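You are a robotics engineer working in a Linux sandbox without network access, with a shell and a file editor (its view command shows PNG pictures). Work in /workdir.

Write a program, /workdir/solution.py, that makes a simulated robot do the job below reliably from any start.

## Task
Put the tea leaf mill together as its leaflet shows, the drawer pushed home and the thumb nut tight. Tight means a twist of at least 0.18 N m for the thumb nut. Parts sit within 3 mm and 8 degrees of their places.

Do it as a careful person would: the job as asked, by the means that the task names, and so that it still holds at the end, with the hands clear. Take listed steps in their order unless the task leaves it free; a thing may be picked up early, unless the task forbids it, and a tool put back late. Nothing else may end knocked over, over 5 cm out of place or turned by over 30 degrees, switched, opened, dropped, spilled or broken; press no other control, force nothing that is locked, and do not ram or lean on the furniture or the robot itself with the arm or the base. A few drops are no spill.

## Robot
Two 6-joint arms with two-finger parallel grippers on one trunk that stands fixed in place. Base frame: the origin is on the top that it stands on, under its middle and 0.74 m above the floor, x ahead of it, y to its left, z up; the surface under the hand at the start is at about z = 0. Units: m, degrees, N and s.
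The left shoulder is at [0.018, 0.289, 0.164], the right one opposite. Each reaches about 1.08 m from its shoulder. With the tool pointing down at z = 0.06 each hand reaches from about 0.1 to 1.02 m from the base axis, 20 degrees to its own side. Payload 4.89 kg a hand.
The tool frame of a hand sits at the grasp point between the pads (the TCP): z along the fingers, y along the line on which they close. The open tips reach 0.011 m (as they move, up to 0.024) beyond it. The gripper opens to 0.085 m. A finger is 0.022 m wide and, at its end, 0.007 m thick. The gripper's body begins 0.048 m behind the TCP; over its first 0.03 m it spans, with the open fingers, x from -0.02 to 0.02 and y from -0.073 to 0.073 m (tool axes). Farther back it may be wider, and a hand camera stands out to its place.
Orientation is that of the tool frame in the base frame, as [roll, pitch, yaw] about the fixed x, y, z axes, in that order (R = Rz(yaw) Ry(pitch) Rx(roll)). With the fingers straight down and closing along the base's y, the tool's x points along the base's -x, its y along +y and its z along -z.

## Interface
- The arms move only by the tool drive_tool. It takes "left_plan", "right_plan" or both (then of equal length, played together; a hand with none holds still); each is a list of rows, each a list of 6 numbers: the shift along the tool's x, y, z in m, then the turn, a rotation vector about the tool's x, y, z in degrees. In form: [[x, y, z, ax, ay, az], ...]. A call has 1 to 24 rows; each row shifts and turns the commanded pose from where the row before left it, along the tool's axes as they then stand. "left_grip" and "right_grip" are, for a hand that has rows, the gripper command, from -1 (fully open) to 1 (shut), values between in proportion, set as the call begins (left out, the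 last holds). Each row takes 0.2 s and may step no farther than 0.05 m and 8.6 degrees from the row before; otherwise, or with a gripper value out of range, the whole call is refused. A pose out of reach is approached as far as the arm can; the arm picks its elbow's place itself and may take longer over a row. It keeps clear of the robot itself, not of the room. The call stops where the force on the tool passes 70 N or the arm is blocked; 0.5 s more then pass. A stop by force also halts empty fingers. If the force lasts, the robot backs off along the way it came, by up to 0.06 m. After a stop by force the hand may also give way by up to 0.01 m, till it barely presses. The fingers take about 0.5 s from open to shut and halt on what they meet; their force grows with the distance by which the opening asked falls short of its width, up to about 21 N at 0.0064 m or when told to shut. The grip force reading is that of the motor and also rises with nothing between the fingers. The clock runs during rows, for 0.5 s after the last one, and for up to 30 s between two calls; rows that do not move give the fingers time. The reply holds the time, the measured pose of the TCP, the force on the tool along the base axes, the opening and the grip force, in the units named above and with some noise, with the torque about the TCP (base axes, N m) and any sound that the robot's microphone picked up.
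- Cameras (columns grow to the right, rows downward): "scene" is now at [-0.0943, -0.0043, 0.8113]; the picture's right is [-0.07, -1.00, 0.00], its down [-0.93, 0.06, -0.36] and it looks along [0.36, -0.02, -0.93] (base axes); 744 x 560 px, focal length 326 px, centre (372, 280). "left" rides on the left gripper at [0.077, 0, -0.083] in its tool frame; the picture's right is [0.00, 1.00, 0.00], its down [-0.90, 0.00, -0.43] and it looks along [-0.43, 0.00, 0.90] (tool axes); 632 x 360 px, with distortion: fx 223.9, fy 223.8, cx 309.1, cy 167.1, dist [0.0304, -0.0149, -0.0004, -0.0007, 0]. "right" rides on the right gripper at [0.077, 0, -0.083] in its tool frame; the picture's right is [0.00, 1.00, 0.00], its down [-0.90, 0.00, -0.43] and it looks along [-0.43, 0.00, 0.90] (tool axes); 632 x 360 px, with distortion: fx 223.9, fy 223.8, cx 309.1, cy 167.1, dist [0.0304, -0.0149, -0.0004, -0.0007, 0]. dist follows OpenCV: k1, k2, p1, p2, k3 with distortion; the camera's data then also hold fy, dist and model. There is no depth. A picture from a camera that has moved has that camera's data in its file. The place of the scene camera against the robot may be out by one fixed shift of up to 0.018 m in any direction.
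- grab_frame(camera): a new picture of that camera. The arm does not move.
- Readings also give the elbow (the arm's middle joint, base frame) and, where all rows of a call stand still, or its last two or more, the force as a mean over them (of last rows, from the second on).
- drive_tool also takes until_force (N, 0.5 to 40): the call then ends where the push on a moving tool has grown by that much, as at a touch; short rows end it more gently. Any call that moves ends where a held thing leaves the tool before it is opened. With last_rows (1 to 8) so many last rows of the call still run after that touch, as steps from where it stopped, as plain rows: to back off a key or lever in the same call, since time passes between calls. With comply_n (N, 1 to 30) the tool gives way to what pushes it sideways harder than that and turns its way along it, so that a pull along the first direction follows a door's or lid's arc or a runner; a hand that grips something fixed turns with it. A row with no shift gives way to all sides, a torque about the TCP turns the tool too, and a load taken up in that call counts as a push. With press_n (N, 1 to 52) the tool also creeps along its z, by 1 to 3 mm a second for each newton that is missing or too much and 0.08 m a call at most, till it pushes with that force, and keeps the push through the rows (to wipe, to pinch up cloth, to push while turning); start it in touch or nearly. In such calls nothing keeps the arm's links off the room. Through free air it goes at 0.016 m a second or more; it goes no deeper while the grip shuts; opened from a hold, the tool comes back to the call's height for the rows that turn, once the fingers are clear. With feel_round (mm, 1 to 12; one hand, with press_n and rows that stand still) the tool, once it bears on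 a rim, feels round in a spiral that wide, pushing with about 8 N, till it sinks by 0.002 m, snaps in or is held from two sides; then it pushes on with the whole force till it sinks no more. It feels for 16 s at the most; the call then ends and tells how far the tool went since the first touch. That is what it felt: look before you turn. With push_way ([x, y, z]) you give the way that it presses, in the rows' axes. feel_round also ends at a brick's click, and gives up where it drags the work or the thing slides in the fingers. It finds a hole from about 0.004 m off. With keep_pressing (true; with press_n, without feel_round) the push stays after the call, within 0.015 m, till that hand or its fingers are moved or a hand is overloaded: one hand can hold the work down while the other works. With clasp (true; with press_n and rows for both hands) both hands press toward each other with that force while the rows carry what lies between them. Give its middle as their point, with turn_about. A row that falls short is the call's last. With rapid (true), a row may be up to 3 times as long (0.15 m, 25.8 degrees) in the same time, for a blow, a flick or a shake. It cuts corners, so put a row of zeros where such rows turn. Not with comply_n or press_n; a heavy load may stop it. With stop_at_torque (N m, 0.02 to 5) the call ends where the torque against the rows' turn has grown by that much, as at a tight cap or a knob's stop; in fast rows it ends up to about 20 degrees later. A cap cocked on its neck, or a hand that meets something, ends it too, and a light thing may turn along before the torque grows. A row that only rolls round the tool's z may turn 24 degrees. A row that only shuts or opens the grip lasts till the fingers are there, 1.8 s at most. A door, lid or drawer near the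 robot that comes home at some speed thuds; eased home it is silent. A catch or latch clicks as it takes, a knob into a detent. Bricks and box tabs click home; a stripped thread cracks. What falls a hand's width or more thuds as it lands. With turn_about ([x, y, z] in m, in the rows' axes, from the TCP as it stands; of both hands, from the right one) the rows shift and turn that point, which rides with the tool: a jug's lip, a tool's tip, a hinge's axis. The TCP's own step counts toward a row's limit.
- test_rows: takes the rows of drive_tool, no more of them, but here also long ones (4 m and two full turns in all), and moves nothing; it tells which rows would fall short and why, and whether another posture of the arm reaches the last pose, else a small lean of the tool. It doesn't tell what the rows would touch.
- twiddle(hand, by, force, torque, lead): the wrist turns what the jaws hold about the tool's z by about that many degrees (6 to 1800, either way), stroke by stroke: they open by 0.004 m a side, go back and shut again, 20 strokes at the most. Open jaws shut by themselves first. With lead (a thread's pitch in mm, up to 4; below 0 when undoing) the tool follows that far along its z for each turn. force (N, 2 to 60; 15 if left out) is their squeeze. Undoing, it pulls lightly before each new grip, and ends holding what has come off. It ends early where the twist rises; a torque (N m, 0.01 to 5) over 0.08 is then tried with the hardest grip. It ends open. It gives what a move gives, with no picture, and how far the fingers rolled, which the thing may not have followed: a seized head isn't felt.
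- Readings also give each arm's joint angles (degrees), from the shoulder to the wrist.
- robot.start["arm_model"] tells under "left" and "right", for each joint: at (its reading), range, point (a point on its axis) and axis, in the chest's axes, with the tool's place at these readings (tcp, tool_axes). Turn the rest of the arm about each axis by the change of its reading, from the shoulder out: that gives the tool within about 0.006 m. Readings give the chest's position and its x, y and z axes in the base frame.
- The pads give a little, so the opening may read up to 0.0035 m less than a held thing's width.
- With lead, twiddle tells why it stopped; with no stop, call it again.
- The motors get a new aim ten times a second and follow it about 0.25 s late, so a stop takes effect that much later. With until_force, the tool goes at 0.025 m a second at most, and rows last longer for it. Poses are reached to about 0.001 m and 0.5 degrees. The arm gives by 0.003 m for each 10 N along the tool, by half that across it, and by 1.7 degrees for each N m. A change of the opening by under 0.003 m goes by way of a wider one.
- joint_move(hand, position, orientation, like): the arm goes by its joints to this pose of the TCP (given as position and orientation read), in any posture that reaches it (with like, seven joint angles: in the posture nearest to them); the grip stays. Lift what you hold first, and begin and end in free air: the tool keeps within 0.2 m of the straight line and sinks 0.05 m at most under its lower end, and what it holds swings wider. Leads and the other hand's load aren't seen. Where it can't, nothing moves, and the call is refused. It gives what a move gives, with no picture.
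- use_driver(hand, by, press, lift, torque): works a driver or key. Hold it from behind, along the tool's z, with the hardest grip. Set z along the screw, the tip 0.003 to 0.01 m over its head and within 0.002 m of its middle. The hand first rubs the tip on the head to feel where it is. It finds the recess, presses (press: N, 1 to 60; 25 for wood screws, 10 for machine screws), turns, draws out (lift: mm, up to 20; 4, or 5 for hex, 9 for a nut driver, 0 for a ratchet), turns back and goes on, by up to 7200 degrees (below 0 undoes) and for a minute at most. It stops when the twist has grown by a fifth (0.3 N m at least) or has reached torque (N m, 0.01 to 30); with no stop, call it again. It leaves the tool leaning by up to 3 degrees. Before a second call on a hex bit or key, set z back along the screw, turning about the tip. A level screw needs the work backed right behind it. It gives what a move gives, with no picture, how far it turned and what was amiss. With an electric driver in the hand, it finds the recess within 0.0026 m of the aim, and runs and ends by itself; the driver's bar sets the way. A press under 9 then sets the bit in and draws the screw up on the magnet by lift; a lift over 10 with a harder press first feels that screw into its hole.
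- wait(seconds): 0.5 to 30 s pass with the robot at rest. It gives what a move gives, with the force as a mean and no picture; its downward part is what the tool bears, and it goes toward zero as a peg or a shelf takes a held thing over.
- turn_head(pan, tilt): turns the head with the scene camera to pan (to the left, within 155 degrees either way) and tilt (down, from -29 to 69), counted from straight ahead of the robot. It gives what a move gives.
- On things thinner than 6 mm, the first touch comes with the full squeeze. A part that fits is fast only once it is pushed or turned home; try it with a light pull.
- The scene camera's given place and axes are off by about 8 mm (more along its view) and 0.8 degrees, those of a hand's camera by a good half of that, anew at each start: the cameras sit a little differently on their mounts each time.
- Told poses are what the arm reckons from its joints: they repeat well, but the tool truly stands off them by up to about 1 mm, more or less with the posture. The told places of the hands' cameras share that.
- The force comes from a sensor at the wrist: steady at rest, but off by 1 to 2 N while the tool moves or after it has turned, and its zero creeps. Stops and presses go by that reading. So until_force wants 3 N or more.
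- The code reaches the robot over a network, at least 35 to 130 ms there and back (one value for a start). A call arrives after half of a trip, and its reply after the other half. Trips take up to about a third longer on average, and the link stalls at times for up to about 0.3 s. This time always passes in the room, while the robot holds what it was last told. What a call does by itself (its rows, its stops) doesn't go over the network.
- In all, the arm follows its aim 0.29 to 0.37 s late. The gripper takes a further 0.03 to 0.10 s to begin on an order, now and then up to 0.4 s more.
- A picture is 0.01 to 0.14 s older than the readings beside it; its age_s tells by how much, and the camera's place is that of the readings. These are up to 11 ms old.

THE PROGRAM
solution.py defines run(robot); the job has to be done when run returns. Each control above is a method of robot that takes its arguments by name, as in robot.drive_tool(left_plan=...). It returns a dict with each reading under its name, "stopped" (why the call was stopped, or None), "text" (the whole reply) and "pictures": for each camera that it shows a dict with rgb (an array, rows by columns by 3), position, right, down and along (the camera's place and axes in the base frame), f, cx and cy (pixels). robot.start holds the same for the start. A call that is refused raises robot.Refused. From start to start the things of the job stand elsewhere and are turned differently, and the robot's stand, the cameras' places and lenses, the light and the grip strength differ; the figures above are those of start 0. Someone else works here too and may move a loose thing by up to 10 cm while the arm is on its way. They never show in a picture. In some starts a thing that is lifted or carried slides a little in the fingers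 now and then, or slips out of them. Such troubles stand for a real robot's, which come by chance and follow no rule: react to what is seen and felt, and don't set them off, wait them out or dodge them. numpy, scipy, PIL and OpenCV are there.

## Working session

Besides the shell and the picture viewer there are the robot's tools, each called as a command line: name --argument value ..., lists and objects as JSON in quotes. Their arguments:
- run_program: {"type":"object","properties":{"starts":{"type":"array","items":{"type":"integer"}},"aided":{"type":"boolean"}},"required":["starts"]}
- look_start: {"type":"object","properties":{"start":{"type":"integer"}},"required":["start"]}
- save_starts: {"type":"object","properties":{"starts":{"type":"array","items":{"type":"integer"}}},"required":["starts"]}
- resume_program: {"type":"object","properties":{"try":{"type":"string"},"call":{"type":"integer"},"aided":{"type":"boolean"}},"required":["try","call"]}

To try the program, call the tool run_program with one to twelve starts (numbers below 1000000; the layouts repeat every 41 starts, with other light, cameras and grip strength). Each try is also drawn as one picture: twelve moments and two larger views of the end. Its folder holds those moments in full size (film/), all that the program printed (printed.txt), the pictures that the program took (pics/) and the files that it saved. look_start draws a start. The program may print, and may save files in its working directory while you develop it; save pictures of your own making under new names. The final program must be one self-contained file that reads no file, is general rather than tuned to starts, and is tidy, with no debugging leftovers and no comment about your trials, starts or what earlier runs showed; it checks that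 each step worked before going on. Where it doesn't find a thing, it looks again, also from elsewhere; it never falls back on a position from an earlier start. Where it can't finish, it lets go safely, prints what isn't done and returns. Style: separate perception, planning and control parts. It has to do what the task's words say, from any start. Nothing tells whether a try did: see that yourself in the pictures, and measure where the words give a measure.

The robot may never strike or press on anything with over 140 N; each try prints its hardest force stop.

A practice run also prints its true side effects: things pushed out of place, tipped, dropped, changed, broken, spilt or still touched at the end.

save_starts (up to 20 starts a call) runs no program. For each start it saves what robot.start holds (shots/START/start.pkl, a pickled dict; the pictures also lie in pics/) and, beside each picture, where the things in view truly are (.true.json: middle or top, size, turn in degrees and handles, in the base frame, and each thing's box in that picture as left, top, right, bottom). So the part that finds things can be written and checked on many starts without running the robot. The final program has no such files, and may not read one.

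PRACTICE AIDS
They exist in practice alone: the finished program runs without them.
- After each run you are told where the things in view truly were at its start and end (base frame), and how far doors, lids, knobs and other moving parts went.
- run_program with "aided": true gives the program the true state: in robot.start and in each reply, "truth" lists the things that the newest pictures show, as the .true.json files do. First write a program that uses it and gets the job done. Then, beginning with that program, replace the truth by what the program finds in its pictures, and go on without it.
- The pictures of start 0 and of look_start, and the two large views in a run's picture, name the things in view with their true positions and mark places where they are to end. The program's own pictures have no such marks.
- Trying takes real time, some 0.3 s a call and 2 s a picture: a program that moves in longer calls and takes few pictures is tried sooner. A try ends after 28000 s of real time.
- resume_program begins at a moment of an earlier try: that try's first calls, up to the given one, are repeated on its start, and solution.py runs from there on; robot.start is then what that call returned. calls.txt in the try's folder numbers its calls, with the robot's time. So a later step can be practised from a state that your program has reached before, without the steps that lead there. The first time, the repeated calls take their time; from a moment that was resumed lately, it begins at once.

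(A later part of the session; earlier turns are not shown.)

```bash
cd /workdir && cat src/c_perception.py | head -520
```

```text
# =============================================================================
# Perception
# =============================================================================


# How each material differs from the table: hue and its spread (degrees), usual saturation, range of brightness (logs).
MATERIALS = {
    "paper": (-12, 30, 0.10, -0.9, 1.0),
    "ceramic": (-22, 25, 0.11, -0.5, 1.0),
    "steel": (-45, 30, 0.13, -0.9, 1.5),
    "iron": (-55, 30, 0.12, -2.2, -0.2),
    "walnut": (10, 30, 0.40, -1.8, 0.1),
    "beech": (45, 14, 0.42, -1.3, 0.4),
    "copper": (38, 20, 0.60, -2.3, 0.3),
    "brass": (63, 14, 0.55, -1.2, 1.0),
}
GLARING = ("steel", "brass")  # these may shine white


def ramp(values, zero, one):
    return np.clip((values - zero) / (one - zero), 0, 1)


def finger_hulls(opening):
    """Convex point sets that cover what a hand's camera sees of its own gripper, in the tool frame."""
    half, tip = opening / 2, tip_reach(opening)
    hulls = [list(itertools.product((-0.032, 0.032), (-0.04, 0.04), (-0.052, -0.1)))]
    for s, (depth, outline) in itertools.product((-1, 1), (
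            (0.0115, [(half + y, tip - z) for y in (0, 0.008) for z in (0, 0.038)]),
            (0.014, [(half + y, tip - z) for y, z in ((0.004, 0.018), (0.012, 0.018), (0, 0.04),
                                                      (-0.004, 0.056), (0.022, 0.05))]),
            (0.02, [(half, tip - 0.045), (half + 0.022, tip - 0.046), (0.05 + 0.27 * opening, -0.075),
                    (0.012, -0.06), (0.02, -0.09)]))):
        hulls.append([(x, s * y, z) for x in (-depth, depth) for y, z in outline])
    return hulls


def camera_frame(picture):
    axes = np.column_stack([picture["right"], picture["down"], picture["along"]])
    return Frame(picture["position"], Rotation.from_matrix(axes).as_matrix())


class View:
    """A picture of a hand's camera, freed of distortion.

    It is given the hand's frame and opening, the camera's told place on it, and the capsules of the other links.
    """

    def __init__(self, picture, hand, opening, camera, capsules, offset=None):
        self.focal = np.array([picture["f"], picture.get("fy", picture["f"])], float)
        self.centre = np.array([picture["cx"], picture["cy"]], float)
        self.size = np.array(picture["rgb"].shape[1::-1])
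        lens = np.array([[self.focal[0], 0, self.centre[0]], [0, self.focal[1], self.centre[1]], [0, 0, 1]])
        maps = cv2.initUndistortRectifyMap(lens, np.array(picture.get("dist", np.zeros(5)), float), None, lens,
                                           tuple(self.size), cv2.CV_32FC1)
        self.rgb = cv2.remap(np.float32(picture["rgb"]), *maps, cv2.INTER_CUBIC,
                             borderMode=cv2.BORDER_REPLICATE).clip(0, 255)
        self.framed = (np.dstack(maps) > 1).all(axis=2) & (np.dstack(maps) < self.size - 2).all(axis=2)
        self.hand, self.opening, self.told, self.capsules = hand, opening, hand * camera, capsules
        self.aim(offset)

    def aim(self, offset):
        """Sets how the camera truly sits against its told place (None: not known yet), and what the robot hides."""
        self.frame = self.told * (offset or Frame())
        self.calibrated = offset is not None
        fingers = np.zeros(self.size[::-1], np.uint8)
        for hull in finger_hulls(self.opening):
            self.cover(fingers, self.hand(hull))
        spare = 5 if offset else 31
        blocked = cv2.dilate(fingers, np.ones((spare, spare), np.uint8)) > 0
        balls = np.vstack([np.c_[np.linspace(a, b, n), np.full(n, radius + 0.004)] for a, b, radius in self.capsules
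                           for n in [2 + int(2 * np.linalg.norm(b - a) / radius)]])
        centres = balls[:, :3] - self.frame.p
        tangent = np.sqrt(np.maximum(np.sum(centres**2, axis=1) - balls[:, 3]**2, 1e-6))
        links = (self.rays @ centres.T > tangent).any(axis=2)
        self.open = self.framed & ~blocked & ~self.enlarged(links)

    @property
    def rays(self):
        """The directions of a coarse grid of pixels, in the base frame."""
        grid = np.dstack(np.meshgrid(*(np.arange(1.5, n, 4) for n in self.size)))
        return unit(np.dstack([(grid - self.centre) / self.focal, np.ones(grid.shape[:2])])) @ self.frame.R.T

    def enlarged(self, coarse):
        return cv2.resize(np.float32(coarse), tuple(self.size)) > 0.25

    def pixels(self, seen):
        """Of points in the camera's frame."""
        return seen[..., :2] / np.maximum(seen[..., 2:], 0.01) * self.focal + self.centre

    def project(self, points):
        return self.pixels(self.frame.local(points))

    def blur(self, point):
        """How far out it may be in telling where on the table this point is, for the camera's unsteady aim."""
        sight = self.frame.p - point
        return 0.004 * np.linalg.norm(sight) ** 3 / max(sight[2], 0.01) ** 2

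    def cover(self, mask, points):
        """Fills the convex outline of the points."""
        cv2.fillConvexPoly(mask, cv2.convexHull(np.int32(self.project(points).round())), 1)

    def lookup(self, image, pixels):
        """The image's values at these pixels; zero beyond its border."""
        columns, rows = np.moveaxis(np.int32(pixels + 0.5), -1, 0)
        return image[rows.clip(0, self.size[1] - 1), columns.clip(0, self.size[0] - 1)] * (
            (pixels > 0) & (pixels < self.size - 1)).all(axis=-1)

    @cached_property
    def grain(self):
        """The usual step in the root of the colour across a line where there is no edge."""
        smooth = cv2.blur(np.sqrt(self.rgb + 8), (3, 1))
        return float(np.median(np.linalg.norm(smooth[2:] - smooth[:-2], axis=2)[self.open[1:-1]]))

    def on_level(self, z):
        """Where the rays of the coarse grid meet this level; far away for those that do not."""
        rays = self.rays
        return self.frame.p + rays * (self.frame.p[2] - z) / np.maximum(-rays[..., 2:], 1e-3)

    @cached_property
    def colours(self):
        """Hue, saturation and brightness, as they differ from those of the table, which is the greenest large area."""
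        red, green, blue = np.moveaxis(np.log(cv2.GaussianBlur(self.rgb, (0, 0), 0.9) + 5), 2, 0)
        logs = np.dstack([red - green, green - blue, (red + green + blue) / 3])
        ground = self.on_level(0)
        likely = self.open[2::4, 2::4] & (np.abs(ground[..., :2] - (0.33, 0)) < (0.4, 0.5)).all(axis=2)
        spots = logs[2::4, 2::4][likely if likely.sum() > 200 else self.open[2::4, 2::4]]
        spots = spots[spots[:, 2] >= np.percentile(spots[:, 2], 90) - 1.0]
        tries = spots[::len(spots) // 150 + 1]
        alike = np.linalg.norm(tries[:, None, :2] - spots[:, :2], axis=2) < 0.03
        large = alike.sum(axis=1) >= 0.3 * alike.sum(axis=1).max()
        table = np.median(spots[alike[large][tries[large, 0].argmin()]], axis=0)
        for _ in range(3):
            table = np.median(spots[np.linalg.norm(spots[:, :2] - table[:2], axis=1) < 0.03], axis=0)
        logs -= table
        return azimuth(logs), np.hypot(logs[..., 0], logs[..., 1]), logs[..., 2]

    @cached_property
    def evidence(self):
        """By material, for each pixel: 1 where it looks like that, -1 like the table, -0.2 like neither."""
        hue, saturation, brightness = map(np.float32, self.colours)
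        glare = np.maximum(ramp(brightness, 0.15, 0.35), ramp(self.rgb.mean(axis=2), 232, 246) * (brightness > 0.1))
        maps = {}
        for material, (own_hue, spread, usual, darkest, lightest) in MATERIALS.items():
            like = (ramp(np.abs(wrap(hue - own_hue)), 1.3 * spread, 0.6 * spread)
                    * ramp(saturation, 0.15 * usual, 0.45 * usual) * ramp(saturation, 3 * usual, 2 * usual)
                    * ramp(brightness, darkest - 0.25, darkest) * ramp(brightness, lightest + 0.25, lightest))
            if material in GLARING:
                like = np.maximum(like, 0.7 * glare)
            maps[material] = ramp(saturation, 0.025, 0.055) * (0.8 + 1.2 * like) - 1
        return maps

    def table_bounds(self):
        """The least and the greatest x and y of the table that it shows."""
        _, saturation, brightness = self.colours
        table = np.uint8((saturation < 0.035) & (brightness > -0.8) & self.open)
        table = cv2.morphologyEx(table, cv2.MORPH_OPEN, np.ones((9, 9), np.uint8))[2::4, 2::4]
        _, labels, sizes, _ = cv2.connectedComponentsWithStats(table)
        points = self.on_level(0)[labels == 1 + sizes[1:, cv2.CC_STAT_AREA].argmax()]
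        return np.percentile(points[:, :2], (0.1, 99.9), axis=0)


def outline(view, body, hiders, spacing=2.5):
    """Points on the visible edges of a body, in its own frame, and the edges' normals in the picture."""
    shape, seen = body.shape, view.frame.inverse() * body.place
    corners = seen(shape.vertices)
    facing = (np.sum((shape.normals @ seen.R.T) * corners[shape.faces[:, 0]], axis=1) < 0)[shape.edge_faces]
    ends = shape.edge_ends[(facing[:, 0] != facing[:, 1]) | facing.all(axis=1) & shape.creased]
    spans = np.diff(view.pixels(corners[ends]), axis=1)[:, 0]
    lengths = np.minimum(np.linalg.norm(spans, axis=1), 400)
    marks = np.arange(spacing / 2, lengths.sum(), spacing)
    edge = np.searchsorted(np.cumsum(lengths), marks)
    share = ((np.cumsum(lengths)[edge] - marks) / lengths[edge])[:, None]
    points = shape.vertices[ends[edge, 0]] * share + shape.vertices[ends[edge, 1]] * (1 - share)
    normals = unit(spans[edge]) @ [[0, 1], [-1, 0]]
    pixels = view.pixels(seen(points))
    shown = (seen(points)[:, 2] > 0.03) & view.lookup(view.open, pixels + 2 * normals) & view.lookup(
        view.open, pixels - 2 * normals)
    for hider in hiders:
        corners = view.frame.local(hider.place(hider.shape.vertices))
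        box = view.pixels(corners)
        near = shown & (pixels >= box.min(axis=0)).all(axis=1) & (pixels <= box.max(axis=0)).all(axis=1)
        if near.any():
            shown[near] = ~hidden(seen(points[near]), corners[hider.shape.faces])
    return points[shown], normals[shown]


def edges_across(view, pixels, normals, reach):
    """Along each normal, by quarter pixels: how strong an edge is there against the picture's grain, and its offset."""
    offsets = np.arange(-reach - 1.25, reach + 1.3, 0.25)
    line = pixels[:, None] + offsets[:, None] * normals[:, None]
    along = (normals @ [[0, -1], [1, 0]])[:, None]
    profile = sum(cv2.remap(view.rgb, np.float32(line + k * along), None, cv2.INTER_CUBIC) for k in (-1, 0, 1)) / 3
    noise = 2 * np.sqrt(profile.mean(axis=(1, 2)) + 8) * (view.grain + 0.04)
    step = np.linalg.norm(profile[:, 8:] - profile[:, :-8], axis=2) / noise[:, None]
    before, peak, after = step[:, :-2], step[:, 1:-1], step[:, 2:]
    bend = np.minimum(before - 2 * peak + after, -1e-6)
    return peak * ((peak > before) & (peak >= after)), offsets[5:-5] + (0.125 * (before - after) / bend).clip(-0.2, 0.2)


def edges_near(view, pixels, normals, reach):
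    """The offset and the strength of the likeliest edge along each normal."""
    strengths, offsets = edges_across(view, pixels, normals, reach)
    best = np.arange(len(pixels)), np.argmax(np.minimum(strengths, 15) * np.exp(-(offsets / reach) ** 2), axis=1)
    return offsets[best] * (strengths[best] > 0), strengths[best]


@dataclass
class Body:
    """A shape at a place. Its slack gives the likely errors: along its axes in mm, then about them in degrees."""

    shape: Shape
    place: Frame
    slack: tuple = (0, 0, 0, 0, 0, 0)
    support: float = 0.0  # the share of its visible outline that was found on edges
    points: int = 0  # how many points of its outline were visible
    colour: float = 0.0  # the mean evidence of the pixels that it covers
    share: float = 0.0  # how much of it can be seen

    @property
    def quality(self):
        return self.colour * self.support**2 * min(self.share / 0.5, 1) * (self.points >= 15)

    @property
    def merit(self):
        """To choose among ways that one thing may lie: the points of its outline that were found, less the others."""
        return self.points * (2 * self.support - 1)


def vote(view, body, others, moves):
    """Of the places that blends of these moves (twists, either way) lead to, that with most of the outline on edges."""
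    points, normals = outline(view, body, [body, *others])
    if len(points) < 10:
        return body.place
    pixels, moves = view.project(body.place(points)), np.array(moves)
    pulls = np.array([np.sum((view.project(body.place(points + move[:3] + np.cross(move[3:], points))) - pixels) * normals, axis=1)
                      for move in moves])
    reach, width = np.ceil(np.abs(pulls).sum(axis=0).max()) + 1, max(3.2, np.abs(pulls).max() / 3)
    edges = ramp(edges_across(view, pixels, normals, reach)[0], 1.5, 4)
    near = np.minimum(cv2.GaussianBlur(edges, (0, 0), width, sigmaY=1e-3) * 2.5 * width, 1)
    blends = np.array(list(itertools.product(np.linspace(-1, 1, 17), repeat=len(moves))))
    votes = near[np.arange(len(points)), np.int32(4 * (blends @ pulls + reach) + 0.5)].sum(axis=1)
    return body.place * Frame.twist(blends[np.argmax(votes * (1 - 0.05 * np.sum(blends**2, axis=1)))] @ moves)


def fit_edges(views, bodies, others=(), reach=0.006, mount_slack=(0,) * 6, view_slack=(0,) * 6):
    """Moves the bodies till their outlines lie on the pictures' edges; the others only hide them.

    The camera's mount, and its place in each view, may give as well. Returns the bodies and the mount's change.
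    """
    slacks = [body.slack for body in bodies] + [mount_slack] + [view_slack] * len(views)
    spread = (np.maximum(slacks, 1e-4) * np.repeat([0.001, np.pi / 180], 3)).ravel()
    change = np.zeros((len(slacks), 6))
    frames, mount = [view.frame for view in views], len(bodies)
    for narrowing in (1, 0.7, 0.45, 0.3, 0.15, 0.05, 0, 0):
        moved = [replace(body, place=body.place * Frame.twist(step), support=0.0, points=0)
                 for body, step in zip(bodies, change)]
        rows, misses, weights = [np.zeros((0, len(spread)))], [np.zeros(0)], [np.zeros(0)]
        for (v, view), (b, body) in itertools.product(enumerate(views, mount + 1), enumerate(moved)):
            view.frame = frames[v - mount - 1] * Frame.twist(change[mount] + change[v])
            points, normals = outline(view, body, [*moved, *others])
            if len(points) < 10:
                continue
            seen = view.frame.local(body.place(points))
            span = np.clip(round(4 * narrowing * reach * view.focal[0] / np.median(seen[:, 2])) / 4, 1.5, 25)
            offsets, strengths = edges_near(view, view.pixels(seen), normals, span)
            pull = normals * view.focal / seen[:, 2:]
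            pull = np.c_[pull, -np.sum(pull * seen[:, :2], axis=1) / seen[:, 2]]
            own = pull @ view.frame.R.T @ body.place.R
            row = np.zeros((len(points), len(slacks), 6))
            row[:, b] = np.c_[own, np.cross(points, own)]
            row[:, mount] = row[:, v] = -np.c_[pull, np.cross(seen, pull)]
            rows.append(row.reshape(len(points), -1) * spread / span)
            misses.append(offsets / span)
            weights.append(np.clip((strengths - 2) / 6, 0, 1))
            body.support += np.sum((strengths > 2.5) & (np.abs(offsets) < 1))
            body.points += len(points)
        rows, misses, weights = np.vstack(rows), np.concatenate(misses), np.concatenate(weights)
        step = np.zeros(len(spread))
        for scale in (1.0, 0.7, 0.5, 0.4, 0.4):
            trust = weights / (1 + ((misses - rows @ step) / scale) ** 2) ** 2
            step = np.linalg.solve(rows.T @ (trust[:, None] * rows) + np.eye(len(step)),
                                   rows.T @ (trust * misses) - change.ravel() / spread)
        change += (step * spread).reshape(-1, 6)
    for view, frame in zip(views, frames):
        view.frame = frame
    return [replace(last, place=body.place * Frame.twist(step), support=last.support / max(last.points, 1))
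            for body, last, step in zip(bodies, moved, change)], Frame.twist(change[mount])


def best_place(score, middle, step, reach, yaws):
    """Searches the table round a point, coarse to fine, for the place and yaw with the highest score."""
    turn = yaws[1] - yaws[0] if len(yaws) > 1 else 0
    for _ in range(4):
        grid = np.arange(-reach, reach + 1) * step
        points = middle + np.array(list(itertools.product(grid, grid, [0.0])))
        scores = np.array([score(points, yaw) for yaw in yaws])
        row, column = np.unravel_index(scores.argmax(), scores.shape)
        yaw, middle = yaws[row], points[column]
        step, turn, reach = step / 2.2, turn / 2.2, 2
        yaws = np.unique(yaw + turn * np.arange(-2, 3))
    return Frame.upright(*middle, yaw)


def best_turn(bodies, lead=0):
    """Of one thing in several turns, the one that fits best in edges and colours; the first of them has this lead."""
    return max(bodies, key=lambda body: body.merit + 2 * bodies[0].points * body.colour + lead * (body is bodies[0]))


class Search:
    """Looks in one view for things on the table, first by their colours and then by their edges."""

    GOOD = 0.25  # the least quality of a find

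    def __init__(self, view, table, known=()):
        self.view, self.table, self.known = view, table, known
        self.unexplained = view.open.copy()
        for body in known:
            self.unexplained &= ~self.silhouette(body, 1)

    def silhouette(self, body, grown):
        mask = np.zeros(self.unexplained.shape, np.uint8)
        for piece in body.shape.pieces:
            self.view.cover(mask, body.place(piece))
        return cv2.dilate(mask, np.ones((2 * grown + 1,) * 2, np.uint8)) > 0

    def within(self, points):
        return ((points[..., :2] > self.table[0] + 0.015) & (points[..., :2] < self.table[1] - 0.015)).all(axis=-1)

    def on_table(self, body):
        """Whether a body is within the table's bounds, where nothing else stands, and the table shows round it."""
        middle = body.place(body.shape.vertices.mean(axis=0))
        free = all(box_distance(other.place.local(middle), *other.shape.bounds) > 0.008 for other in self.known)
        band = self.silhouette(body, 8) & ~self.silhouette(body, 2) & self.unexplained
        return self.within(middle) and free and np.sum(self.view.colours[1][band] < 0.05) > 0.4 * band.sum()

    def cover_sum(self, shape, turn, points, images):
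        """For the turned shape at each of the points: the images (by material) summed over it, and its apparent area."""
        samples, areas, materials = shape.samples
        spots = points[:, None] + turn(samples)
        sight = self.view.frame.p - spots
        weights = np.maximum(np.sum(areas @ turn.R.T * sight, axis=2), 0) / np.linalg.norm(sight, axis=2) ** 3
        pixels = self.view.project(spots)
        values = np.zeros(weights.shape)
        for material in np.unique(materials):
            values[:, materials == material] = self.view.lookup(images[material], pixels[:, materials == material])
        return np.sum(values * self.view.lookup(self.unexplained, pixels) * weights, axis=1), weights.sum(axis=1)

    def colour(self, shape, place):
        """The mean evidence for a shape at a place, and the share of it that can be seen."""
        turn, point = Frame(R=place.R), place.p[None]
        (total,), (area,) = self.cover_sum(shape, turn, point, self.view.evidence)
        (seen,), _ = self.cover_sum(shape, turn, point, dict.fromkeys(MATERIALS, self.unexplained))
        return total / max(seen, 1e-9), seen / area

    def seeds(self, thing, near, count=3):
        """Where the thing's colours gather most."""
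        view, ground = self.view, self.view.on_level(thing.middle[2])
        allowed = self.within(ground)
        if near is not None:
            allowed &= np.linalg.norm((ground - near.p)[..., :2], axis=2) < 0.13 + thing.radius
        like = np.max([view.evidence[material] for material in np.unique(thing.shape.materials)], axis=0)
        like = cv2.resize(np.maximum(like, 0) * self.unexplained, allowed.shape[::-1], interpolation=cv2.INTER_AREA)
        heat = cv2.GaussianBlur(like * allowed, (0, 0), 0.12 * thing.radius * view.focal[0] / view.frame.p[2]) * allowed
        for _ in range(count):
            if heat.max() < 0.05:
                return
            seed = ground[np.unravel_index(heat.argmax(), heat.shape)] * (1, 1, 0)
            heat *= np.linalg.norm((ground - seed)[..., :2], axis=2) > 2 * thing.radius
            yield seed

    def refine(self, shape, place, reach):
        """The body that the edges show within reach of this place."""
        radius = np.linalg.norm(shape.vertices[:, :2], axis=1).max()
        place = vote(self.view, Body(shape, place), self.known, reach * np.diag([1, 1, 0, 0, 0, 1 / radius])[[0, 1, 5]])
        along_view = 0.7 if self.view.calibrated else 6
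        (body,), _ = fit_edges([self.view], [Body(shape, place, (10, 10, 0.3, 0, 0, 5))], self.known, 0.002,
                               view_slack=(0.5, 0.5, along_view, 0.1, 0.1, 0.1))
        body.colour, body.share = self.colour(shape, body.place)
        return body

    def turns(self, thing, shape, place, yaw=None):
        """The bodies near this place in all the turns that look much the same; only the nearest to a yaw, if given."""
        pivot = Frame(shape.pieces[0].mean(axis=0) * (1, 1, 0))
        turns = [pivot * Frame.upright(0, 0, 0, turn) * pivot.inverse() for turn in np.arange(0, 360, 360 / thing.likeness)]
        if yaw is not None:
            turns = [min(turns, key=lambda turn: abs(wrap((place * turn).yaw - yaw)))]
        body = self.refine(shape, place * turns[0], 0.009 if self.view.calibrated else 0.016)
        return [body, *(self.refine(shape, body.place * turn, 0.009) for turn in turns[1:])]

    def candidates(self, thing, shape, near=None, yaw=None):
        """For each spot where the thing may be, anywhere or within a shove of the place near: its turns there."""
        centre = Frame(-thing.middle * (1, 1, 0))
        yaws = np.arange(0, 1 if thing.round else 360 / thing.likeness if thing is thing.part else 360, 15.0)
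        for seed in self.seeds(thing, near):
            place = best_place(
                lambda points, turn: self.cover_sum(shape, Frame.upright(0, 0, 0, turn) * centre, points, self.view.evidence)[0],
                seed, thing.radius / 4, 4, yaws) * centre
            if np.prod(self.colour(shape, place)) > 0.12:
                yield self.turns(thing, shape, self.refine(shape, place, 0.005 + thing.radius / 10).place, yaw)

    def find(self, thing, shape, near=None, yaw=None):
        """The best body for the thing; None where it is not seen."""
        found = map(best_turn, self.candidates(thing, shape, near, yaw))
        return max((body for body in found if body.quality > self.GOOD and self.on_table(body)),
                   key=lambda body: body.quality, default=None)


def find_leaflet(views):
    """It stands beyond the parts and faces the robot. Returns its place, or None."""
    searches = [Search(view, None) for view in views]
    place = best_place(lambda points, yaw: sum(
        search.cover_sum(LEAFLET_FACE, Frame.upright(0, 0, 0, yaw), points, search.view.evidence)[0] for search in searches),
        np.array([0.5, 0, 0]), 0.035, 9, np.arange(-30.0, 31, 10))
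    (body,), _ = fit_edges(views, [Body(LEAFLET_FACE, place, (15, 15, 0, 0, 0, 3))], reach=0.015,
                           view_slack=(4, 4, 5, 0.5, 0.5, 0.5))
    colours, shares = np.transpose([search.colour(LEAFLET_FACE, body.place) for search in searches])
    return body.place if colours @ shares > 0.4 * max(shares.sum(), 0.5) else None


SEARCH_ORDER = (MILL, DRAWER, HOPPER, LID, RING, CRANK, CONE, NUT)  # the large and plain ones first


def bodies_of(world, but=()):
    return [Body(world.shape(thing), place) for thing, place in world.places.items() if thing.part not in but]


def take_in(world, view, held=()):
    """Brings the world up to date with a view, in which the held bodies hide some of it. Returns the parts it shows."""
    shown = {}
    for part in filter(world.loose, SEARCH_ORDER):
        search = Search(view, world.table, [*bodies_of(world, but=[part]), *held])
        form = world.form(part) or part
        shape, believed = world.shape(form), world.places.get(form)
        yaw = world.last_seen[MILL].yaw if part is MILL and MILL in world.last_seen else None
        colour, share = (0, 0) if believed is None else search.colour(shape, believed)
        body = None
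        if share > 0.2:
            body = best_turn(search.turns(form, shape, believed, None if form is DRAWER else believed.yaw), 10)
        if body is None or body.quality < 0.4:
            bar = body.quality + 0.05 if body else 0.5 if believed else 0
            for other_form in part.forms if part in world.tumbled else [form]:
                other = search.find(other_form, world.shape(other_form), believed, yaw)
                if other and other.quality > bar:
                    form, body, bar = other_form, other, other.quality
        if body and body.quality > 0.15:
            shown[part] = body
            blur = view.blur(body.place(form.middle))
            if form not in world.places or blur < 0.004 or np.linalg.norm(body.place.p - believed.p) > 1.5 * blur:
                world.put(form, Frame.upright(*body.place.p[:2], 0, body.place.yaw))
        elif colour < -0.3 and share > 0.4:
            world.forget(part)
    return shown


def attitude(world, part, views):
    """The form and the place of a tumbled part that agree best with these close views; None if none does."""
    others, near = bodies_of(world, but=[part]), world.last_seen[part]
    guesses = [(form, body.place) for view, form in itertools.product(views, part.forms)
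               for body in next(Search(view, world.table, others).candidates(form, form.shape, near), ())]
    flat, leaning = ((5, 5, 0.5, 0, 0, 5), 0.004, 0.6), ((6, 6, 6, 12, 12, 12), 0.008, 0.5)
    for slack, reach, least in (flat, leaning):
        fits = [(form, fit_edges(views, [Body(form.shape, place, slack)], others, reach,
                                 view_slack=(0.4, 0.4, 0.4, 0.07, 0.07, 0.07))[0][0]) for form, place in guesses]
        fits = [(form, body) for form, body in fits if body.support > least and body.place.lean < 25]
        if fits:
            form, body = max(fits, key=lambda fit: fit[1].points * (3 * fit[1].support - 1))  # edges found count double
            return form, Frame.upright(*body.place(form.middle)[:2], 0, body.place.yaw) * Frame(form.middle * (-1, -1, 0))
    return None


def calibrate(world, views):
    """How the camera of these views of the mill truly sits against its told place; None if they do not agree."""
    places = [take_in(world, view).get(MILL) for view in views]
    if not all(places):
        return None
    middle = Frame(np.mean([body.place.p for body in places], axis=0) * (1, 1, 0), world.places[MILL].R)
    (mill,), mount = fit_edges(views, [Body(world.shape(MILL), middle, (10, 10, 0, 0, 0, 3))], bodies_of(world, but=[MILL]),
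                               0.014, mount_slack=(6, 6, 6, 1, 1, 1))
    world.put(MILL, mill.place)
    for reach in (0.005, 0.003):
        things = set()
        for view in views:
            view.aim(mount)
            things.update(take_in(world, view))
        bodies = [Body(world.shape(thing), world.places[thing], (5, 5, 0, 0, 0, 3)) for thing in things & {*world.places}]
        _, change = fit_edges(views, bodies, bodies_of(world, but=things), reach,
                              mount_slack=(4, 4, 4, 0.8, 0.8, 0.8), view_slack=(0.4, 0.4, 0.4, 0.07, 0.07, 0.07))
        mount = mount * change
    for view in views:
        view.aim(mount)
    places = [take_in(world, view).get(MILL) for view in views]
    agree = all(places) and np.ptp([body.place.p for body in places], axis=0).max() < 0.003
    return mount if agree else None


def slot_signs(view, mill):
    """For each quarter turn of the mill: how well the view shows its front, and how unlike its sides the middle is."""
    hue, saturation, brightness = view.colours
    images = saturation * np.cos(np.radians(hue)), saturation * np.sin(np.radians(hue)), brightness
    signs = np.zeros((4, 2))
    for quarter in range(4):
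        place = mill * Frame.upright(0, 0, 0, 90 * quarter)
        sight = view.frame.p - place((0, -0.054, 0.04))
        pixels = view.project(place([[[(x, y, z) for x in xs for z in np.linspace(*zs, 5)]
                                      for xs in (np.linspace(-0.02, 0.02, 6), (-0.046, -0.042, -0.038, 0.038, 0.042, 0.046))]
                                     for y, zs in ((-0.0527, (0.02, 0.04)), (-0.0553, (0.058, 0.067)))]))
        facing = -unit(sight) @ place.R[:, 1]
        if facing > 0.2 and view.lookup(view.open, pixels).all():
            means = np.stack([view.lookup(image, pixels).mean(axis=2) for image in images], axis=-1)
            signs[quarter] = facing / np.linalg.norm(sight), np.linalg.norm(means[:, 0] - means[:, 1], axis=1).sum()
    return signs


def front_of(signs):
    """The quarter turn that brings the mill's frame round to its slot, from the signs of some views; None if unclear."""
    signs = np.array([np.zeros((4, 2)), *signs])
    weights, contrasts = signs[signs[..., 0].argmax(axis=0), np.arange(4)].T
```

```bash
cd /workdir && sed -n 520,600p src/c_perception.py; cat src/e_control.py
```

```text
    weights, contrasts = signs[signs[..., 0].argmax(axis=0), np.arange(4)].T
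    contrasts = np.where(weights > 0.6, contrasts, 0.3)
    *_, second, best = np.argsort(contrasts)
    return best if contrasts[best] > contrasts[second] + 0.12 else None


def follow_load(view, load, others):
    """The body of a held part, which may have slid down or swung between the pads; the load is brought up to date.

    Only the change since the first view counts, so the errors of the camera and of the shape drop out.
    """
    def fit(shape, place, slack, reach=0.003):
        return fit_edges([view], [Body(shape, place, slack)], others, reach)[0][0]

    if not load.looked:
        slack = (3, 3, 3, 2, 2, 0 if load.form.round else 1)
        load.looked = view.hand.inverse() * fit(load.form.shape, view.hand * load.in_tool, slack, 0.004).place
    pads = view.hand * load.pads
    shape = load.form.shape.at(load.pads.inverse() * load.slip * load.looked)
    still = fit(shape, pads, (0,) * 6)
    moved = max((fit(shape, pads * Frame.twist((0, 0, -slide, 0, np.radians(swing), 0)), (0.3, 0, 4, 0, 4, 0))
                 for slide, swing in [(0, 0), *itertools.product((0.002, 0.005, 0.009), (0, 4, -4))]),
                key=lambda body: body.support)
    if moved.support > max(still.support + 0.04, 0.6):
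        load.slip = view.hand.inverse() * moved.place * load.pads.inverse() * load.slip
    return Body(load.form.shape, view.hand * load.slip * load.looked, support=max(still.support, moved.support))


def drawer_shows(view, mill, drawer):
    """Whether the drawer's front is yellower than the wood beside it, which the empty slot is not."""
    def hue(place, xs, y, zs):
        points = [(side * x, y, z) for side in (-1, 1) for x in np.linspace(*xs, 4) for z in np.linspace(*zs, 5)]
        return np.median(view.lookup(view.colours[0], view.project(place(points))))

    return hue(drawer, (0.014, 0.023), -0.0405, (0.006, 0.022)) > hue(mill, (0.038, 0.046), -0.0527, (0.02, 0.036)) + 5


def seat_check(view, world, part):
    """How far a fitted part stands out of its seat, the way that it went in; infinite if the mill looks as if without it."""
    def fit(body, *others):
        return fit_edges([view], [body], others, 0.004)[0][0]

    rest = mill_shape(tuple(other for other in world.fitted if other is not part))
    bare = fit(Body(rest, world.places[MILL], (2, 2, 0, 0, 0, 1)))
    seat = bare.place * Frame(part.seat)
    if part is DRAWER:
        out, farthest, slack = -AXES[Y], 0.065, (0.3, 5, 0.3, 0, 0, 0)
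    else:
        out, farthest, slack = UP, SPINDLE_TIP - part.seat[2], (0.3, 0.3, 4, 1, 1, 0 if part.round else 5)
    body = max((fit(Body(part.shape, seat * Frame(out * distance), slack), bare)
                for distance in np.arange(0, farthest + 0.003, 0.006)), key=lambda body: body.support)
    gain = body.merit + fit(Body(rest, bare.place), body).merit - fit(Body(rest, bare.place)).merit
    there = gain > 0.25 * body.points > 4 and (part is not DRAWER or drawer_shows(view, bare.place, body.place))
    return seat.local(body.place.p) @ out if there else np.inf


# =============================================================================
# Control
# =============================================================================


class Link:
    """Calls the robot and keeps its newest readings."""

    def __init__(self, robot):
        self.robot, self.readings = robot, robot.start

    def call(self, control, **arguments):
        self.readings = getattr(self.robot, control)(**arguments)
        return self.readings


class Arm:
    """Moves one hand along straight ways, by touch where asked."""

    MAX_ROWS = 24
    LAST_STEP = 0.002  # a short last row ends a move calmly and exactly
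    STILL = [0.0] * 6

    def __init__(self, link, side, linkage):
        self.link, self.side, self.linkage = link, side, linkage

    def reading(self, name):
        return self.link.readings[f"{self.side}_{name}"]

    @property
    def opening(self):
        return self.reading("opening")

    @property
    def frame(self):
        return Frame(self.reading("position"),
                     Rotation.from_euler("xyz", self.reading("orientation"), degrees=True).as_matrix())

    @property
    def state(self):
        frame = self.frame
        yaw = azimuth(frame.R[:, 1]) - 90
        tilt = np.degrees(np.arctan2(frame.R[:, 2] @ heading(yaw), -frame.R[2, 2]))
        return self.linkage.unwound([*frame.p, yaw, tilt])

    def drive(self, rows, **options):
        """Returns why it was stopped or fell short, or None."""
        if "grip" in options:
            options[f"{self.side}_grip"] = options.pop("grip")
        reply = self.link.call("drive_tool", **{f"{self.side}_plan": rows}, **options)
        return reply["stopped"] or ("the arm fell short" if "out of reach" in reply["text"] else None)

    def go(self, goals, step, **options):
        """Goes through the states in straight lines. Returns why it did not get there, or None."""
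        way = np.array([self.state, *goals], float)
        states = np.vstack([way[0], *(between(a, b, step, turn=8.0)[1:] for a, b in zip(way, way[1:]))])
        last = states[max(len(states) - 2, 0)] - way[-1]
        length = max(np.linalg.norm(last[:3]), np.linalg.norm(last[3:]) / 400)
        if length > 1.5 * self.LAST_STEP:
            states = np.insert(states, -1, way[-1] + last * self.LAST_STEP / length, axis=0)
        for start in range(1, len(states), self.MAX_ROWS):
            frames = [self.frame, *map(tool_frame, states[start:start + self.MAX_ROWS])]
            steps = [a.inverse() * b for a, b in zip(frames, frames[1:])]
            rows = [[*map(float, s.p), *map(float, Rotation.from_matrix(s.R).as_rotvec(degrees=True))] for s in steps]
            if not options and "fall short" in self.link.robot.test_rows(**{f"{self.side}_plan": rows})["text"]:
                return "the arm would fall short"
            stopped = self.drive(rows, **options)
            if stopped:
                return stopped
        return None

    def move(self, *goals, step=0.025):
        """Goes through the states in free air."""
        stopped = self.go(goals, step)
        expect(not stopped, stopped)

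    def feel(self, *goals, force=5.0, **options):
        """Goes slowly through the states till it meets something; tells whether it did."""
        return bool(self.go(goals, 0.005, until_force=force, **options))

    def roll(self, yaw, lead=0.0, **options):
        """Turns the tool about its own axis to this yaw, as on a thread of this lead. Returns why it was stopped, or None."""
        turn = float(self.state[3] - yaw)
        count = int(abs(turn) // 20) + 1
        return self.drive([[0.0, 0.0, lead * turn / 360, 0.0, 0.0, 0.0], *[[0.0] * 5 + [turn / count]] * count], **options)

    def feel_round(self):
        """Feels round for the way down, with a light push."""
        self.drive([self.STILL] * 2, press_n=8, feel_round=3, push_way=[*map(float, -self.frame.R[2])])

    def grips(self, hold):
        """Whether the shut fingers stand as far apart as they should."""
        return abs(self.opening + 0.0005 - hold.width) < 0.0032

    def holds(self, hold):
        """Whether there is still something between them."""
        return self.opening > 0.3 * hold.width

    def open(self, opening=FULL_OPENING):
        command = float(np.interp(opening, [0.0, 0.0177, 0.0297, 0.0423, 0.0552, 0.0683, 0.085],
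                                  [1.0, 0.6, 0.3, 0.0, -0.3, -0.6, -1.0]))
        self.drive([self.STILL] * 2, grip=command)

    def shut(self):
        self.drive([self.STILL] * 3, grip=1.0)


class Hands:
    """Brings the two hands about the room, each out of the other's way."""

    def __init__(self, link, world):
        model, chest = link.readings["arm_model"], np.array(link.readings["chest position"])
        self.world = world
        self.arms = {side: Arm(link, side, Linkage(model[side], chest)) for side in SIDES}
        self.planner = Planner(world, self.arms)

    def space(self, side):
        return self.planner.space(side, self.arms[side].opening, self.world.loads.get(side))

    def follow(self, side, corners):
        for corner in corners:
            self.arms[side].move(corner, step=0.025 if side in self.world.loads else 0.04)

    def travel(self, side, goal):
        """Goes to the state by a clear way; tells whether there was one."""
        corners = self.space(side).route(self.arms[side].state, self.arms[side].linkage.unwound(goal))
        self.follow(side, corners or ())
        return bool(corners)

    def reach(self, choice):
        """Clears the other arm away and goes to the first state of the chosen way. Returns the arm."""
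        for side, corners in expect(self.planner.moves(choice), "there is no clear way"):
            self.follow(side, corners)
        return self.arms[choice.side]

    def withdraw(self, side):
        arm = self.arms[side]
        for corner in self.space(side).way_out(arm.state):
            if np.linalg.norm((corner - arm.state)[:3]) > 0.01:
                arm.feel(corner, force=12)

    def check_way(self, side, states, touching):
        """That a way, from where the hand is, is still clear."""
        way = [self.arms[side].state, *states]
        states = np.vstack([between(a, b) for a, b in zip(way, way[1:])])
        expect(self.space(side).gaps(states, True, touching).min() > -0.003, "something is in the way")


class Eyes:
    """Takes pictures with the hands' cameras and keeps the world up to date with them."""

    def __init__(self, link, hands, world):
        self.link, self.hands, self.world = link, hands, world
        self.cameras = {side: arm.frame.inverse() * camera_frame(link.readings["pictures"][side])
                        for side, arm in hands.arms.items()}
        self.mounts = dict.fromkeys(SIDES)  # how each camera truly sits against that, once it is known

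    def view(self, side):
        arm, other = self.hands.arms[side], self.hands.arms[OTHER[side]]
        capsules = [*MAST, *arm_capsules(arm.linkage, arm.state)[:6], *arm_capsules(other.linkage, other.state)]
        picture = self.link.robot.grab_frame(camera=side)["pictures"][side]
        return View(picture, arm.frame, arm.opening, self.cameras[side], capsules, self.mounts[side])

    def look(self, side):
        """Takes in a new view and returns it, with the things that it shows."""
        view, load = self.view(side), self.world.loads.get(side)
        return view, take_in(self.world, view, [follow_load(view, load, bodies_of(self.world))] if load else [])

    def see(self, side, thing, within=0.012, may_hide=False):
        """Looks for a thing that should be in view, and insists that it is still much where it was."""
        before = self.world.places[thing]
        _, shown = self.look(side)
        if thing.part not in shown and not may_hide:
            self.world.forget(thing.part)
        change = before.inverse() * self.world.places[thing]
        expect(np.linalg.norm(change.p[:2]) < within and (thing.round or abs(change.yaw) < 6), f"the {thing.name} has moved")

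    def look_from(self, target, bearing, slant, distance, sides=None, close=False):
        """Like look, from a state as near to this as may be; if possible with the hand that is at work."""
        arms = self.hands.arms
        sides = sides or sorted(SIDES, key=lambda side: (not self.mounts[side], arms[side].state[2] > 0.4))
        choice = first(self.hands.planner.viewing(side, target, bearing, slant, distance, close) for side in sides)
        if choice is None:
            return None, {}
        arm = self.hands.reach(choice)
        if close:
            self.look(choice.side)
            self.hands.check_way(choice.side, choice.way[-1:], [])
            expect(not arm.feel(choice.way[-1]), "the hand met something")
        sight = self.look(choice.side)
        if close:
            arm.move(choice.way[0])
        return sight

    def survey(self):
        """Finds the table, the wall, the leaflet and the things of the job from high above."""
        world, arms = self.world, self.hands.arms
        extent = max(max(a[1], b[1]) + radius for a, b, radius in arm_capsules(arms["left"].linkage, arms["left"].state))
        world.wall = max(world.wall, extent + 0.015)
        for arm in arms.values():
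            arm.move(raised(arm.state, 0.44), step=0.04)
        views = []
        for (x, tilt), side in itertools.product(((0.38, 20), (0.335, -20)), reversed(SIDES)):
            if self.hands.travel(side, [x, 0.25 * arms[side].linkage.side, 0.49, 0, tilt]):
                views.append(self.view(side))
        bounds = np.array([view.table_bounds() for view in expect(views, "no lookout can be reached")])
        world.table = np.array([bounds[:, 0].min(axis=0), bounds[:, 1].max(axis=0)])
        world.wall = max(world.wall, np.median(bounds[:, 1, 1]) + 0.005)
        world.put(LEAFLET, expect(find_leaflet(views), "the leaflet is not to be seen"))
        for view in reversed(views):  # those that face the parts first
            take_in(world, view)

    def seek(self, part):
        """Looks for a part from all sides of where it was last seen, and then all over the table."""
        last = self.world.last_seen.get(part)
        lookouts = [(last.p, bearing, 20, 0.36) for bearing in (0, 120, -120)] if last else []
        lookouts += [(np.array([x, y, 0]), azimuth(np.array([x - 0.25, y])), 15, 0.42)
                     for x in (0.3, 0.08, 0.6) for y in (0, -0.35, 0.35)]
        if not any(part in self.look_from(*lookout)[1] for lookout in lookouts):
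            self.world.tumbled.add(part)
            raise Setback(f"the {part.name} is not to be found")

    def inspect(self, part):
        """Looks closely from three sides at a part that may have fallen over, to tell how it lies."""
        world, views = self.world, []
        spot = world.last_seen[part].p
        side = "left" if spot[1] > 0.3 else "right"
        if not self.mounts[side]:
            self.calibrate(side)
        for turn in (0, 80, -80):
            bearing = azimuth(spot - self.hands.arms[side].linkage.base) + turn
            view, shown = self.look_from(world.last_seen[part](part.middle * UP), bearing, 45, 0.2, [side], close=True)
            expect(np.linalg.norm(world.last_seen[part].p - spot) < 0.04, f"the {part.name} has moved")
            views += [view] if view else []
        world.forget(part)
        world.put(*expect(attitude(world, part, views), f"it is not plain how the {part.name} lies"))
        world.tumbled.discard(part)

    def seating(self, part):
        """How far a part stands out of its seat (infinite if it is not there); in doubt, by most of three views."""
        world, outs = self.world, []
        for turn in (90, 135, 45, 180, 0):
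            view, shown = self.look_from(world.seat(part)(part.middle), world.places[MILL].yaw + turn, 35, 0.24)
            outs += [seat_check(view, world, part)] if MILL in shown else []
            if outs and (np.median(outs) < part.leeway or len(outs) == 3):
                return np.median(outs)
        world.forget(MILL)
        raise Setback("the mill is not to be seen")

    def calibrate(self, side):
        """Finds how a camera truly sits, from views of the mill across its four corners."""
        mill, views = self.world.places[MILL], []
        bearing = mill.yaw % 90 - 45
        for turn, slant, distance in ((0, 0, 0.27), (90, 50, 0.3), (0, -25, 0.28), (-90, 50, 0.3)):
            view, shown = self.look_from(mill((0, 0, 0.08)), bearing + turn, slant, distance, [side])
            if MILL in shown:
                expect(np.linalg.norm(shown[MILL].place.p - mill.p) < 0.035, "the mill has moved")
                views.append(view)
        self.mounts[side] = expect(len(views) >= 3 and calibrate(self.world, views), "the views of the mill do not agree")
        return views

    def find_front(self, views=()):
        """Looks at the mill's sides till it is plain which of them has the slot."""
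        world = self.world
        signs = [slot_signs(view, world.places[MILL]) for view in views]
        for turn in (90, 45, 225, 135, 315, 0, 180, 270):
            if front_of(signs) is not None:
                break
            mill = world.places[MILL]
            view, shown = self.look_from(mill((0, 0, 0.06)), mill.yaw + turn, 48, 0.32)
            signs += [slot_signs(view, world.places[MILL])] if MILL in shown else []
        expect(front_of(signs) is not None, "the drawer's slot is not to be seen")
        world.put(MILL, world.places[MILL] * Frame.upright(0, 0, 0, 90 * front_of(signs)))
        world.front_known = True
```

```bash
cd /workdir && cat src/f_job.py
```

```text
# =============================================================================
# The job
# =============================================================================


class Job:
    """Fits the parts one by one. Each step is chosen from what is known at the time, so a setback only costs a step."""

    SETBACKS = 20  # for one part
    CAUTIONS = (0.0, 0.008, 0.0, 0.016)  # by turns, so that a way that has failed is not just tried again
    GIVE = 1.5  # N: the push from the side that a part gives way to as it goes in
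    SNUG = 0.1  # N m: the nut has begun to bear
    TIGHT = 0.25  # N m: what the nut needs, and what the wrist's reading may be out by

    def __init__(self, robot):
        self.link, self.world = Link(robot), World()
        self.hands = Hands(self.link, self.world)
        self.eyes = Eyes(self.link, self.hands, self.world)
        self.planner = self.hands.planner
        self.plays = itertools.cycle((0.001, 0.003, -0.001))  # how high over the slot's floor each try holds the drawer

    def do(self):
        """Returns the parts that could not be fitted."""
        for number, part in enumerate((*STEPS, DRAWER)):  # at the end, the drawer must still be home
            if not self.persist(lambda: self.fit(part), self.SETBACKS):
                return STEPS[number:] or (part,)
        return ()

    def persist(self, action, tries):
        for self.world.caution in itertools.islice(itertools.cycle(self.CAUTIONS), tries):
            try:
                self.get_clear()
                action()
                return True
            except (Setback, self.link.robot.Refused) as setback:
                print("Setback:", setback)
        return False

    def get_clear(self):
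        """Lifts the hands out of the work, and forgets what they no longer hold."""
        for side, arm in self.hands.arms.items():
            load = self.world.loads.get(side)
            if load and not arm.holds(load.hold):
                self.release(arm, load)
                self.world.lose(load.part, arm.frame.p)
            self.hands.withdraw(side)

    def let_go(self):
        """Sets down whatever is still held."""
        for side, load in list(self.world.loads.items()):
            self.park(side, load)

    def fit(self, part):
        for _ in range(15):
            if part in self.world.fitted and MILL in self.world.places:
                return self.check(part)
            self.next_step(part)
        raise Setback(f"the {part.name} gets no nearer to its seat")

    def next_step(self, part):
        world, eyes, planner = self.world, self.eyes, self.planner
        if LEAFLET not in world.places:
            eyes.survey()
        elif MILL not in world.places:
            eyes.seek(MILL)
        elif not eyes.mounts[SIDES[0]]:
            eyes.find_front(eyes.calibrate(SIDES[0]))
        elif not world.front_known:
            eyes.find_front()
        elif world.loads:
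            (side, load), = world.loads.items()
            choice = load.for_fitting and not load.spoilt and planner.fitting(side, load)
            if choice:
                (self.slide_in if part is DRAWER else self.put_on)(choice, load)
            else:
                self.park(side, load)
        elif not world.form(part):
            if world.lost_at_mill(part) and np.isfinite(eyes.seating(part)):
                world.fitted += (part,)
            else:
                eyes.seek(part)
        elif part in world.tumbled:
            eyes.inspect(part)
        elif HOPPER not in world.fitted and not all(map(planner.at_seat, self.to_fit)):
            self.turn_mill(expect(planner.mill_move(self.to_fit), "there is no room round the mill"))
        else:
            self.fetch(world.form(part))

    @property
    def to_fit(self):
        return [part for part in STEPS if part not in self.world.fitted]

    def fetch(self, form):
        grasp = self.planner.direct(form) or self.planner.relay(form)
        if not grasp:
            self.world.forget(form.part)
            raise Setback(f"the {form.name} cannot be reached where it seems to be")
        if self.eyes.mounts[grasp.choice.side]:
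            self.take(grasp.choice, grasp.load)
        else:
            self.eyes.calibrate(grasp.choice.side)

    def take(self, choice, load):
        """Takes a part up from the table."""
        world, part, hold, side = self.world, load.part, load.hold, choice.side
        form = world.form(part)
        planned = world.places[form]
        arm = self.hands.reach(choice)
        arm.open(gape(hold))
        try:
            for backs in ((0.07, 0.05), (0.0,)):
                self.eyes.see(side, form)
                place = world.places[form]
                grip = carried(choice.way[-1], planned, Frame(place.p, planned.R) if form.round else place)
                self.hands.check_way(side, [backed_off(grip, back) for back in (*backs, 0)], [part])
                met = arm.feel(*(backed_off(grip, back) for back in backs))
                expect(not met, f"the fingers met something over the {part.name}")
            arm.shut()
            if not arm.grips(hold):
                arm.open(gape(hold))
                world.tumbled.add(part)
                raise Setback(f"the fingers missed the {part.name}")
        except Setback:
            arm.feel(backed_off(arm.state, max(0.08 - arm.state[2], 0)), force=12)
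            raise
        load.taken = Frame((arm.frame.inverse() * tool_frame(grip)).p * (1, 0, 1)) * load.taken
        world.loads[side] = load
        world.forget(part)
        self.eyes.look(side)
        arm.move(backed_off(grip, 0.07), choice.way[0], step=0.02)

    def release(self, arm, load):
        arm.open(slack_grip(load.hold))
        del self.world.loads[arm.side]

    def park(self, side, load):
        """Sets a held part down on the table."""
        world, name = self.world, load.part.name
        choice = expect(self.planner.parking(side, load), f"there is no room for the {name}")
        arm = self.hands.reach(choice)
        spot = tool_frame(choice.way[-1]) * load.in_tool
        self.eyes.look(side)
        down = placing_state(load, spot, choice.way[-1][3])
        self.hands.check_way(side, [down], [])
        arm.feel(shifted(down, -UP * 0.001), force=4)
        expect(arm.holds(load.hold) and arm.state[2] < down[2] + 0.02, f"the {name} did not get to the table")
        if isinstance(load.hold, Pinch) or arm.state[2] > down[2] + 0.008:
            world.tumbled.add(load.part)
        self.release(arm, load)
        world.put(load.form.settled, Frame.upright(*spot.p[:2], 0, spot.yaw))
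        arm.move(choice.way[0])
        self.eyes.look(side)

    def turn_mill(self, choice):
        """Takes the mill by its square shank and works it round on the table."""
        world, hold = self.world, MILL.holds[0]
        arm = self.hands.reach(choice)
        arm.open(gape(hold))
        planned = world.places[MILL]
        self.eyes.see(choice.side, MILL)
        mill = world.places[MILL]
        _, grip, *_, goal, _ = choice.way
        grip = carried(grip, planned, mill)
        expect(not arm.feel(grip), "the fingers met something over the mill")
        start = arm.frame
        try:
            arm.shut()
            expect(arm.grips(hold), "the fingers missed the spindle")
            world.front_known = bool(world.fitted)
            arm.move(*stirring(grip, goal), step=0.012)
        finally:
            moved = arm.frame * start.inverse() * mill
            world.put(MILL, Frame.upright(*moved.p[:2], 0, moved.yaw))
            arm.open(gape(hold))
        arm.move(raised(arm.state, PERCH))
        self.eyes.look(choice.side)

    def line_up(self, arm, goal):
        """Looks and moves in turn, till the hand is at the goal, which follows from the mill and the load as seen."""
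        for count in range(5):
            self.eyes.see(arm.side, MILL, may_hide=True)
            state = goal()
            miss = np.abs(state - arm.state)
            if count and miss[:3].max() < 0.002 and miss[3:].max() < 1.5:
                return
            self.hands.check_way(arm.side, [state], [MILL, *self.world.fitted])
            expect(not arm.feel(raised(state, arm.state[2]), state), "the part met something on its way to the mill")
        raise Setback("the part does not come into line with the mill")

    def put_on(self, choice, load):
        """Lowers a held part over the spindle to its seat."""
        world, part = self.world, load.part
        arm = self.hands.reach(choice)
        load.misses += 1

        def state(height):
            return shifted(placing_state(load, world.seat(part), choice.way[0][3]), UP * (height - part.seat[2]))

        def left():
            """How far it has still to go."""
            return arm.state[2] - state(part.seat[2] + part.release)[2]

        self.line_up(arm, lambda: state(SPINDLE_TIP + 0.008))
        push = 5 if part is NUT else 12
        arm.feel(state(SPINDLE_TIP + 0.004), state(part.seat[2] + part.release - 0.0015), force=push, comply_n=self.GIVE)
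        for _ in range(2):
            if arm.holds(load.hold) and left() > 0.002:
                self.eyes.look(arm.side)
            if arm.holds(load.hold) and left() > 0.002:
                arm.feel_round()
            if arm.holds(load.hold) and left() > 0.002:
                arm.feel(shifted(arm.state, -UP * (left() + 0.0015)), force=push, comply_n=self.GIVE)
        expect(arm.holds(load.hold), f"the {part.name} has slipped out of the fingers")
        expect(left() < 0.003, f"the {part.name} does not go down")
        world.fitted += (part,)
        try:
            if part is NUT:
                self.tighten(arm, load.hold, choice.way[0][3])
        finally:
            self.release(arm, load)
        arm.move(raised(arm.state, choice.way[0][2]), step=0.02)

    def tighten(self, arm, hold, yaw):
        """Screws the held nut down in long strokes, each from this yaw, and twists it tight once it bears."""
        again = shifted(holding_state(hold, self.world.seat(NUT), yaw, 0), UP * 0.001)
        for _ in range(15):
            if arm.roll(yaw - 2 * STROKE, THREAD_LEAD, stop_at_torque=self.SNUG):
                reply = self.link.call("twiddle", hand=arm.side, by=90, force=15, torque=self.TIGHT, lead=1000 * THREAD_LEAD)
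                self.world.nut_tight = "torque asked" in (reply["stopped"] or "")
                if self.world.nut_tight:
                    return
            arm.open(slack_grip(hold))
            arm.roll(yaw)
            arm.move(again)
            arm.shut()
            expect(arm.grips(hold), "the thumb nut has come off")
        raise Setback("the thumb nut does not get tight")

    def slide_in(self, choice, load):
        """Slides the held drawer into its slot as far as the fingers allow, and pushes it home."""
        world, play = self.world, next(self.plays)
        arm = self.hands.reach(choice)
        load.misses += 1

        def states():
            return drawer_states(load, world.places[MILL], choice.way[0][3], play)

        self.line_up(arm, lambda: states()[0])
        mill, (out, inside) = world.places[MILL], states()
        first_depth, last_depth = mill.local([out[:3], inside[:3]])[:, 1]
        way = [at_depth(out, mill, first_depth + 0.005), at_depth(out, mill, first_depth + 0.024)]
        try:
            for depth in (first_depth + 0.024, last_depth):
                arm.feel(*way, force=10, comply_n=self.GIVE)
                self.eyes.see(arm.side, MILL, may_hide=True)
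                mill = world.places[MILL]
                expect(arm.holds(load.hold) and mill.local(arm.state[:3])[1] > depth - 0.004, "the drawer does not go in")
                way = [at_depth(arm.state, mill, last_depth)]
        except Setback:
            arm.feel(at_depth(arm.state, world.last_seen[MILL], first_depth - 0.004), force=10)
            raise
        self.release(arm, load)
        world.fitted += (DRAWER,)
        self.push_home(arm, *choice.way[0][3:])

    def push_home(self, arm, yaw, tilt):
        mill = self.world.places[MILL]
        behind, home = pushing_states(mill, yaw + wrap(4 * (mill.yaw - yaw)) / 4, tilt)
        expect(not arm.feel(behind), "the fingers met something before the drawer")
        arm.shut()
        arm.feel(shifted(home, mill.R[:, 1] * 0.002), force=3)
        clear = shifted(arm.state, -mill.R[:, 1] * 0.015)
        arm.move(clear, step=0.01)
        arm.move(raised(clear, PERCH))
        arm.open()

    def check(self, part):
        """Looks whether a fitted part is in its seat, and sets about mending it if not."""
        world, out = self.world, self.eyes.seating(part)
        if out < part.leeway and (part is not NUT or world.nut_tight):
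            return
        if np.isinf(out):
            world.lose(part, world.seat(part).p)
        elif part is DRAWER:
            choice = expect(self.planner.pushing(), "the drawer's knob cannot be reached")
            self.push_home(self.hands.reach(choice), *choice.way[0][3:])
        else:
            self.take_again(expect(self.planner.at_seat(part), f"the {part.name} cannot be reached"), out)
        raise Setback(f"the {part.name} was not home")

    def take_again(self, grasp, out):
        """Takes hold of a part that stands so far out of its seat: the nut to tighten it, another to put it on anew."""
        world, load, yaw = self.world, grasp.load, grasp.choice.way[0][3]
        part, arm = load.part, self.hands.reach(grasp.choice)
        arm.open(gape(load.hold))
        self.eyes.see(arm.side, MILL, may_hide=True)
        grip = shifted(placing_state(load, world.seat(part), yaw), UP * (out if part is NUT else max(out, part.release)))
        expect(not arm.feel(grip), f"the fingers met something over the {part.name}")
        arm.shut()
        try:
            expect(arm.grips(load.hold), f"the fingers missed the {part.name}")
            if part is NUT:
                self.tighten(arm, load.hold, yaw)
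            else:
                world.unfit(part)
                world.loads[arm.side] = load
        finally:
            if arm.side not in world.loads:
                arm.open(gape(load.hold))


def run(robot):
    job = Job(robot)
    undone = job.do()
    if undone:
        job.persist(job.let_go, 3)
        print("Not done:", ", ".join(part.name for part in undone))
```

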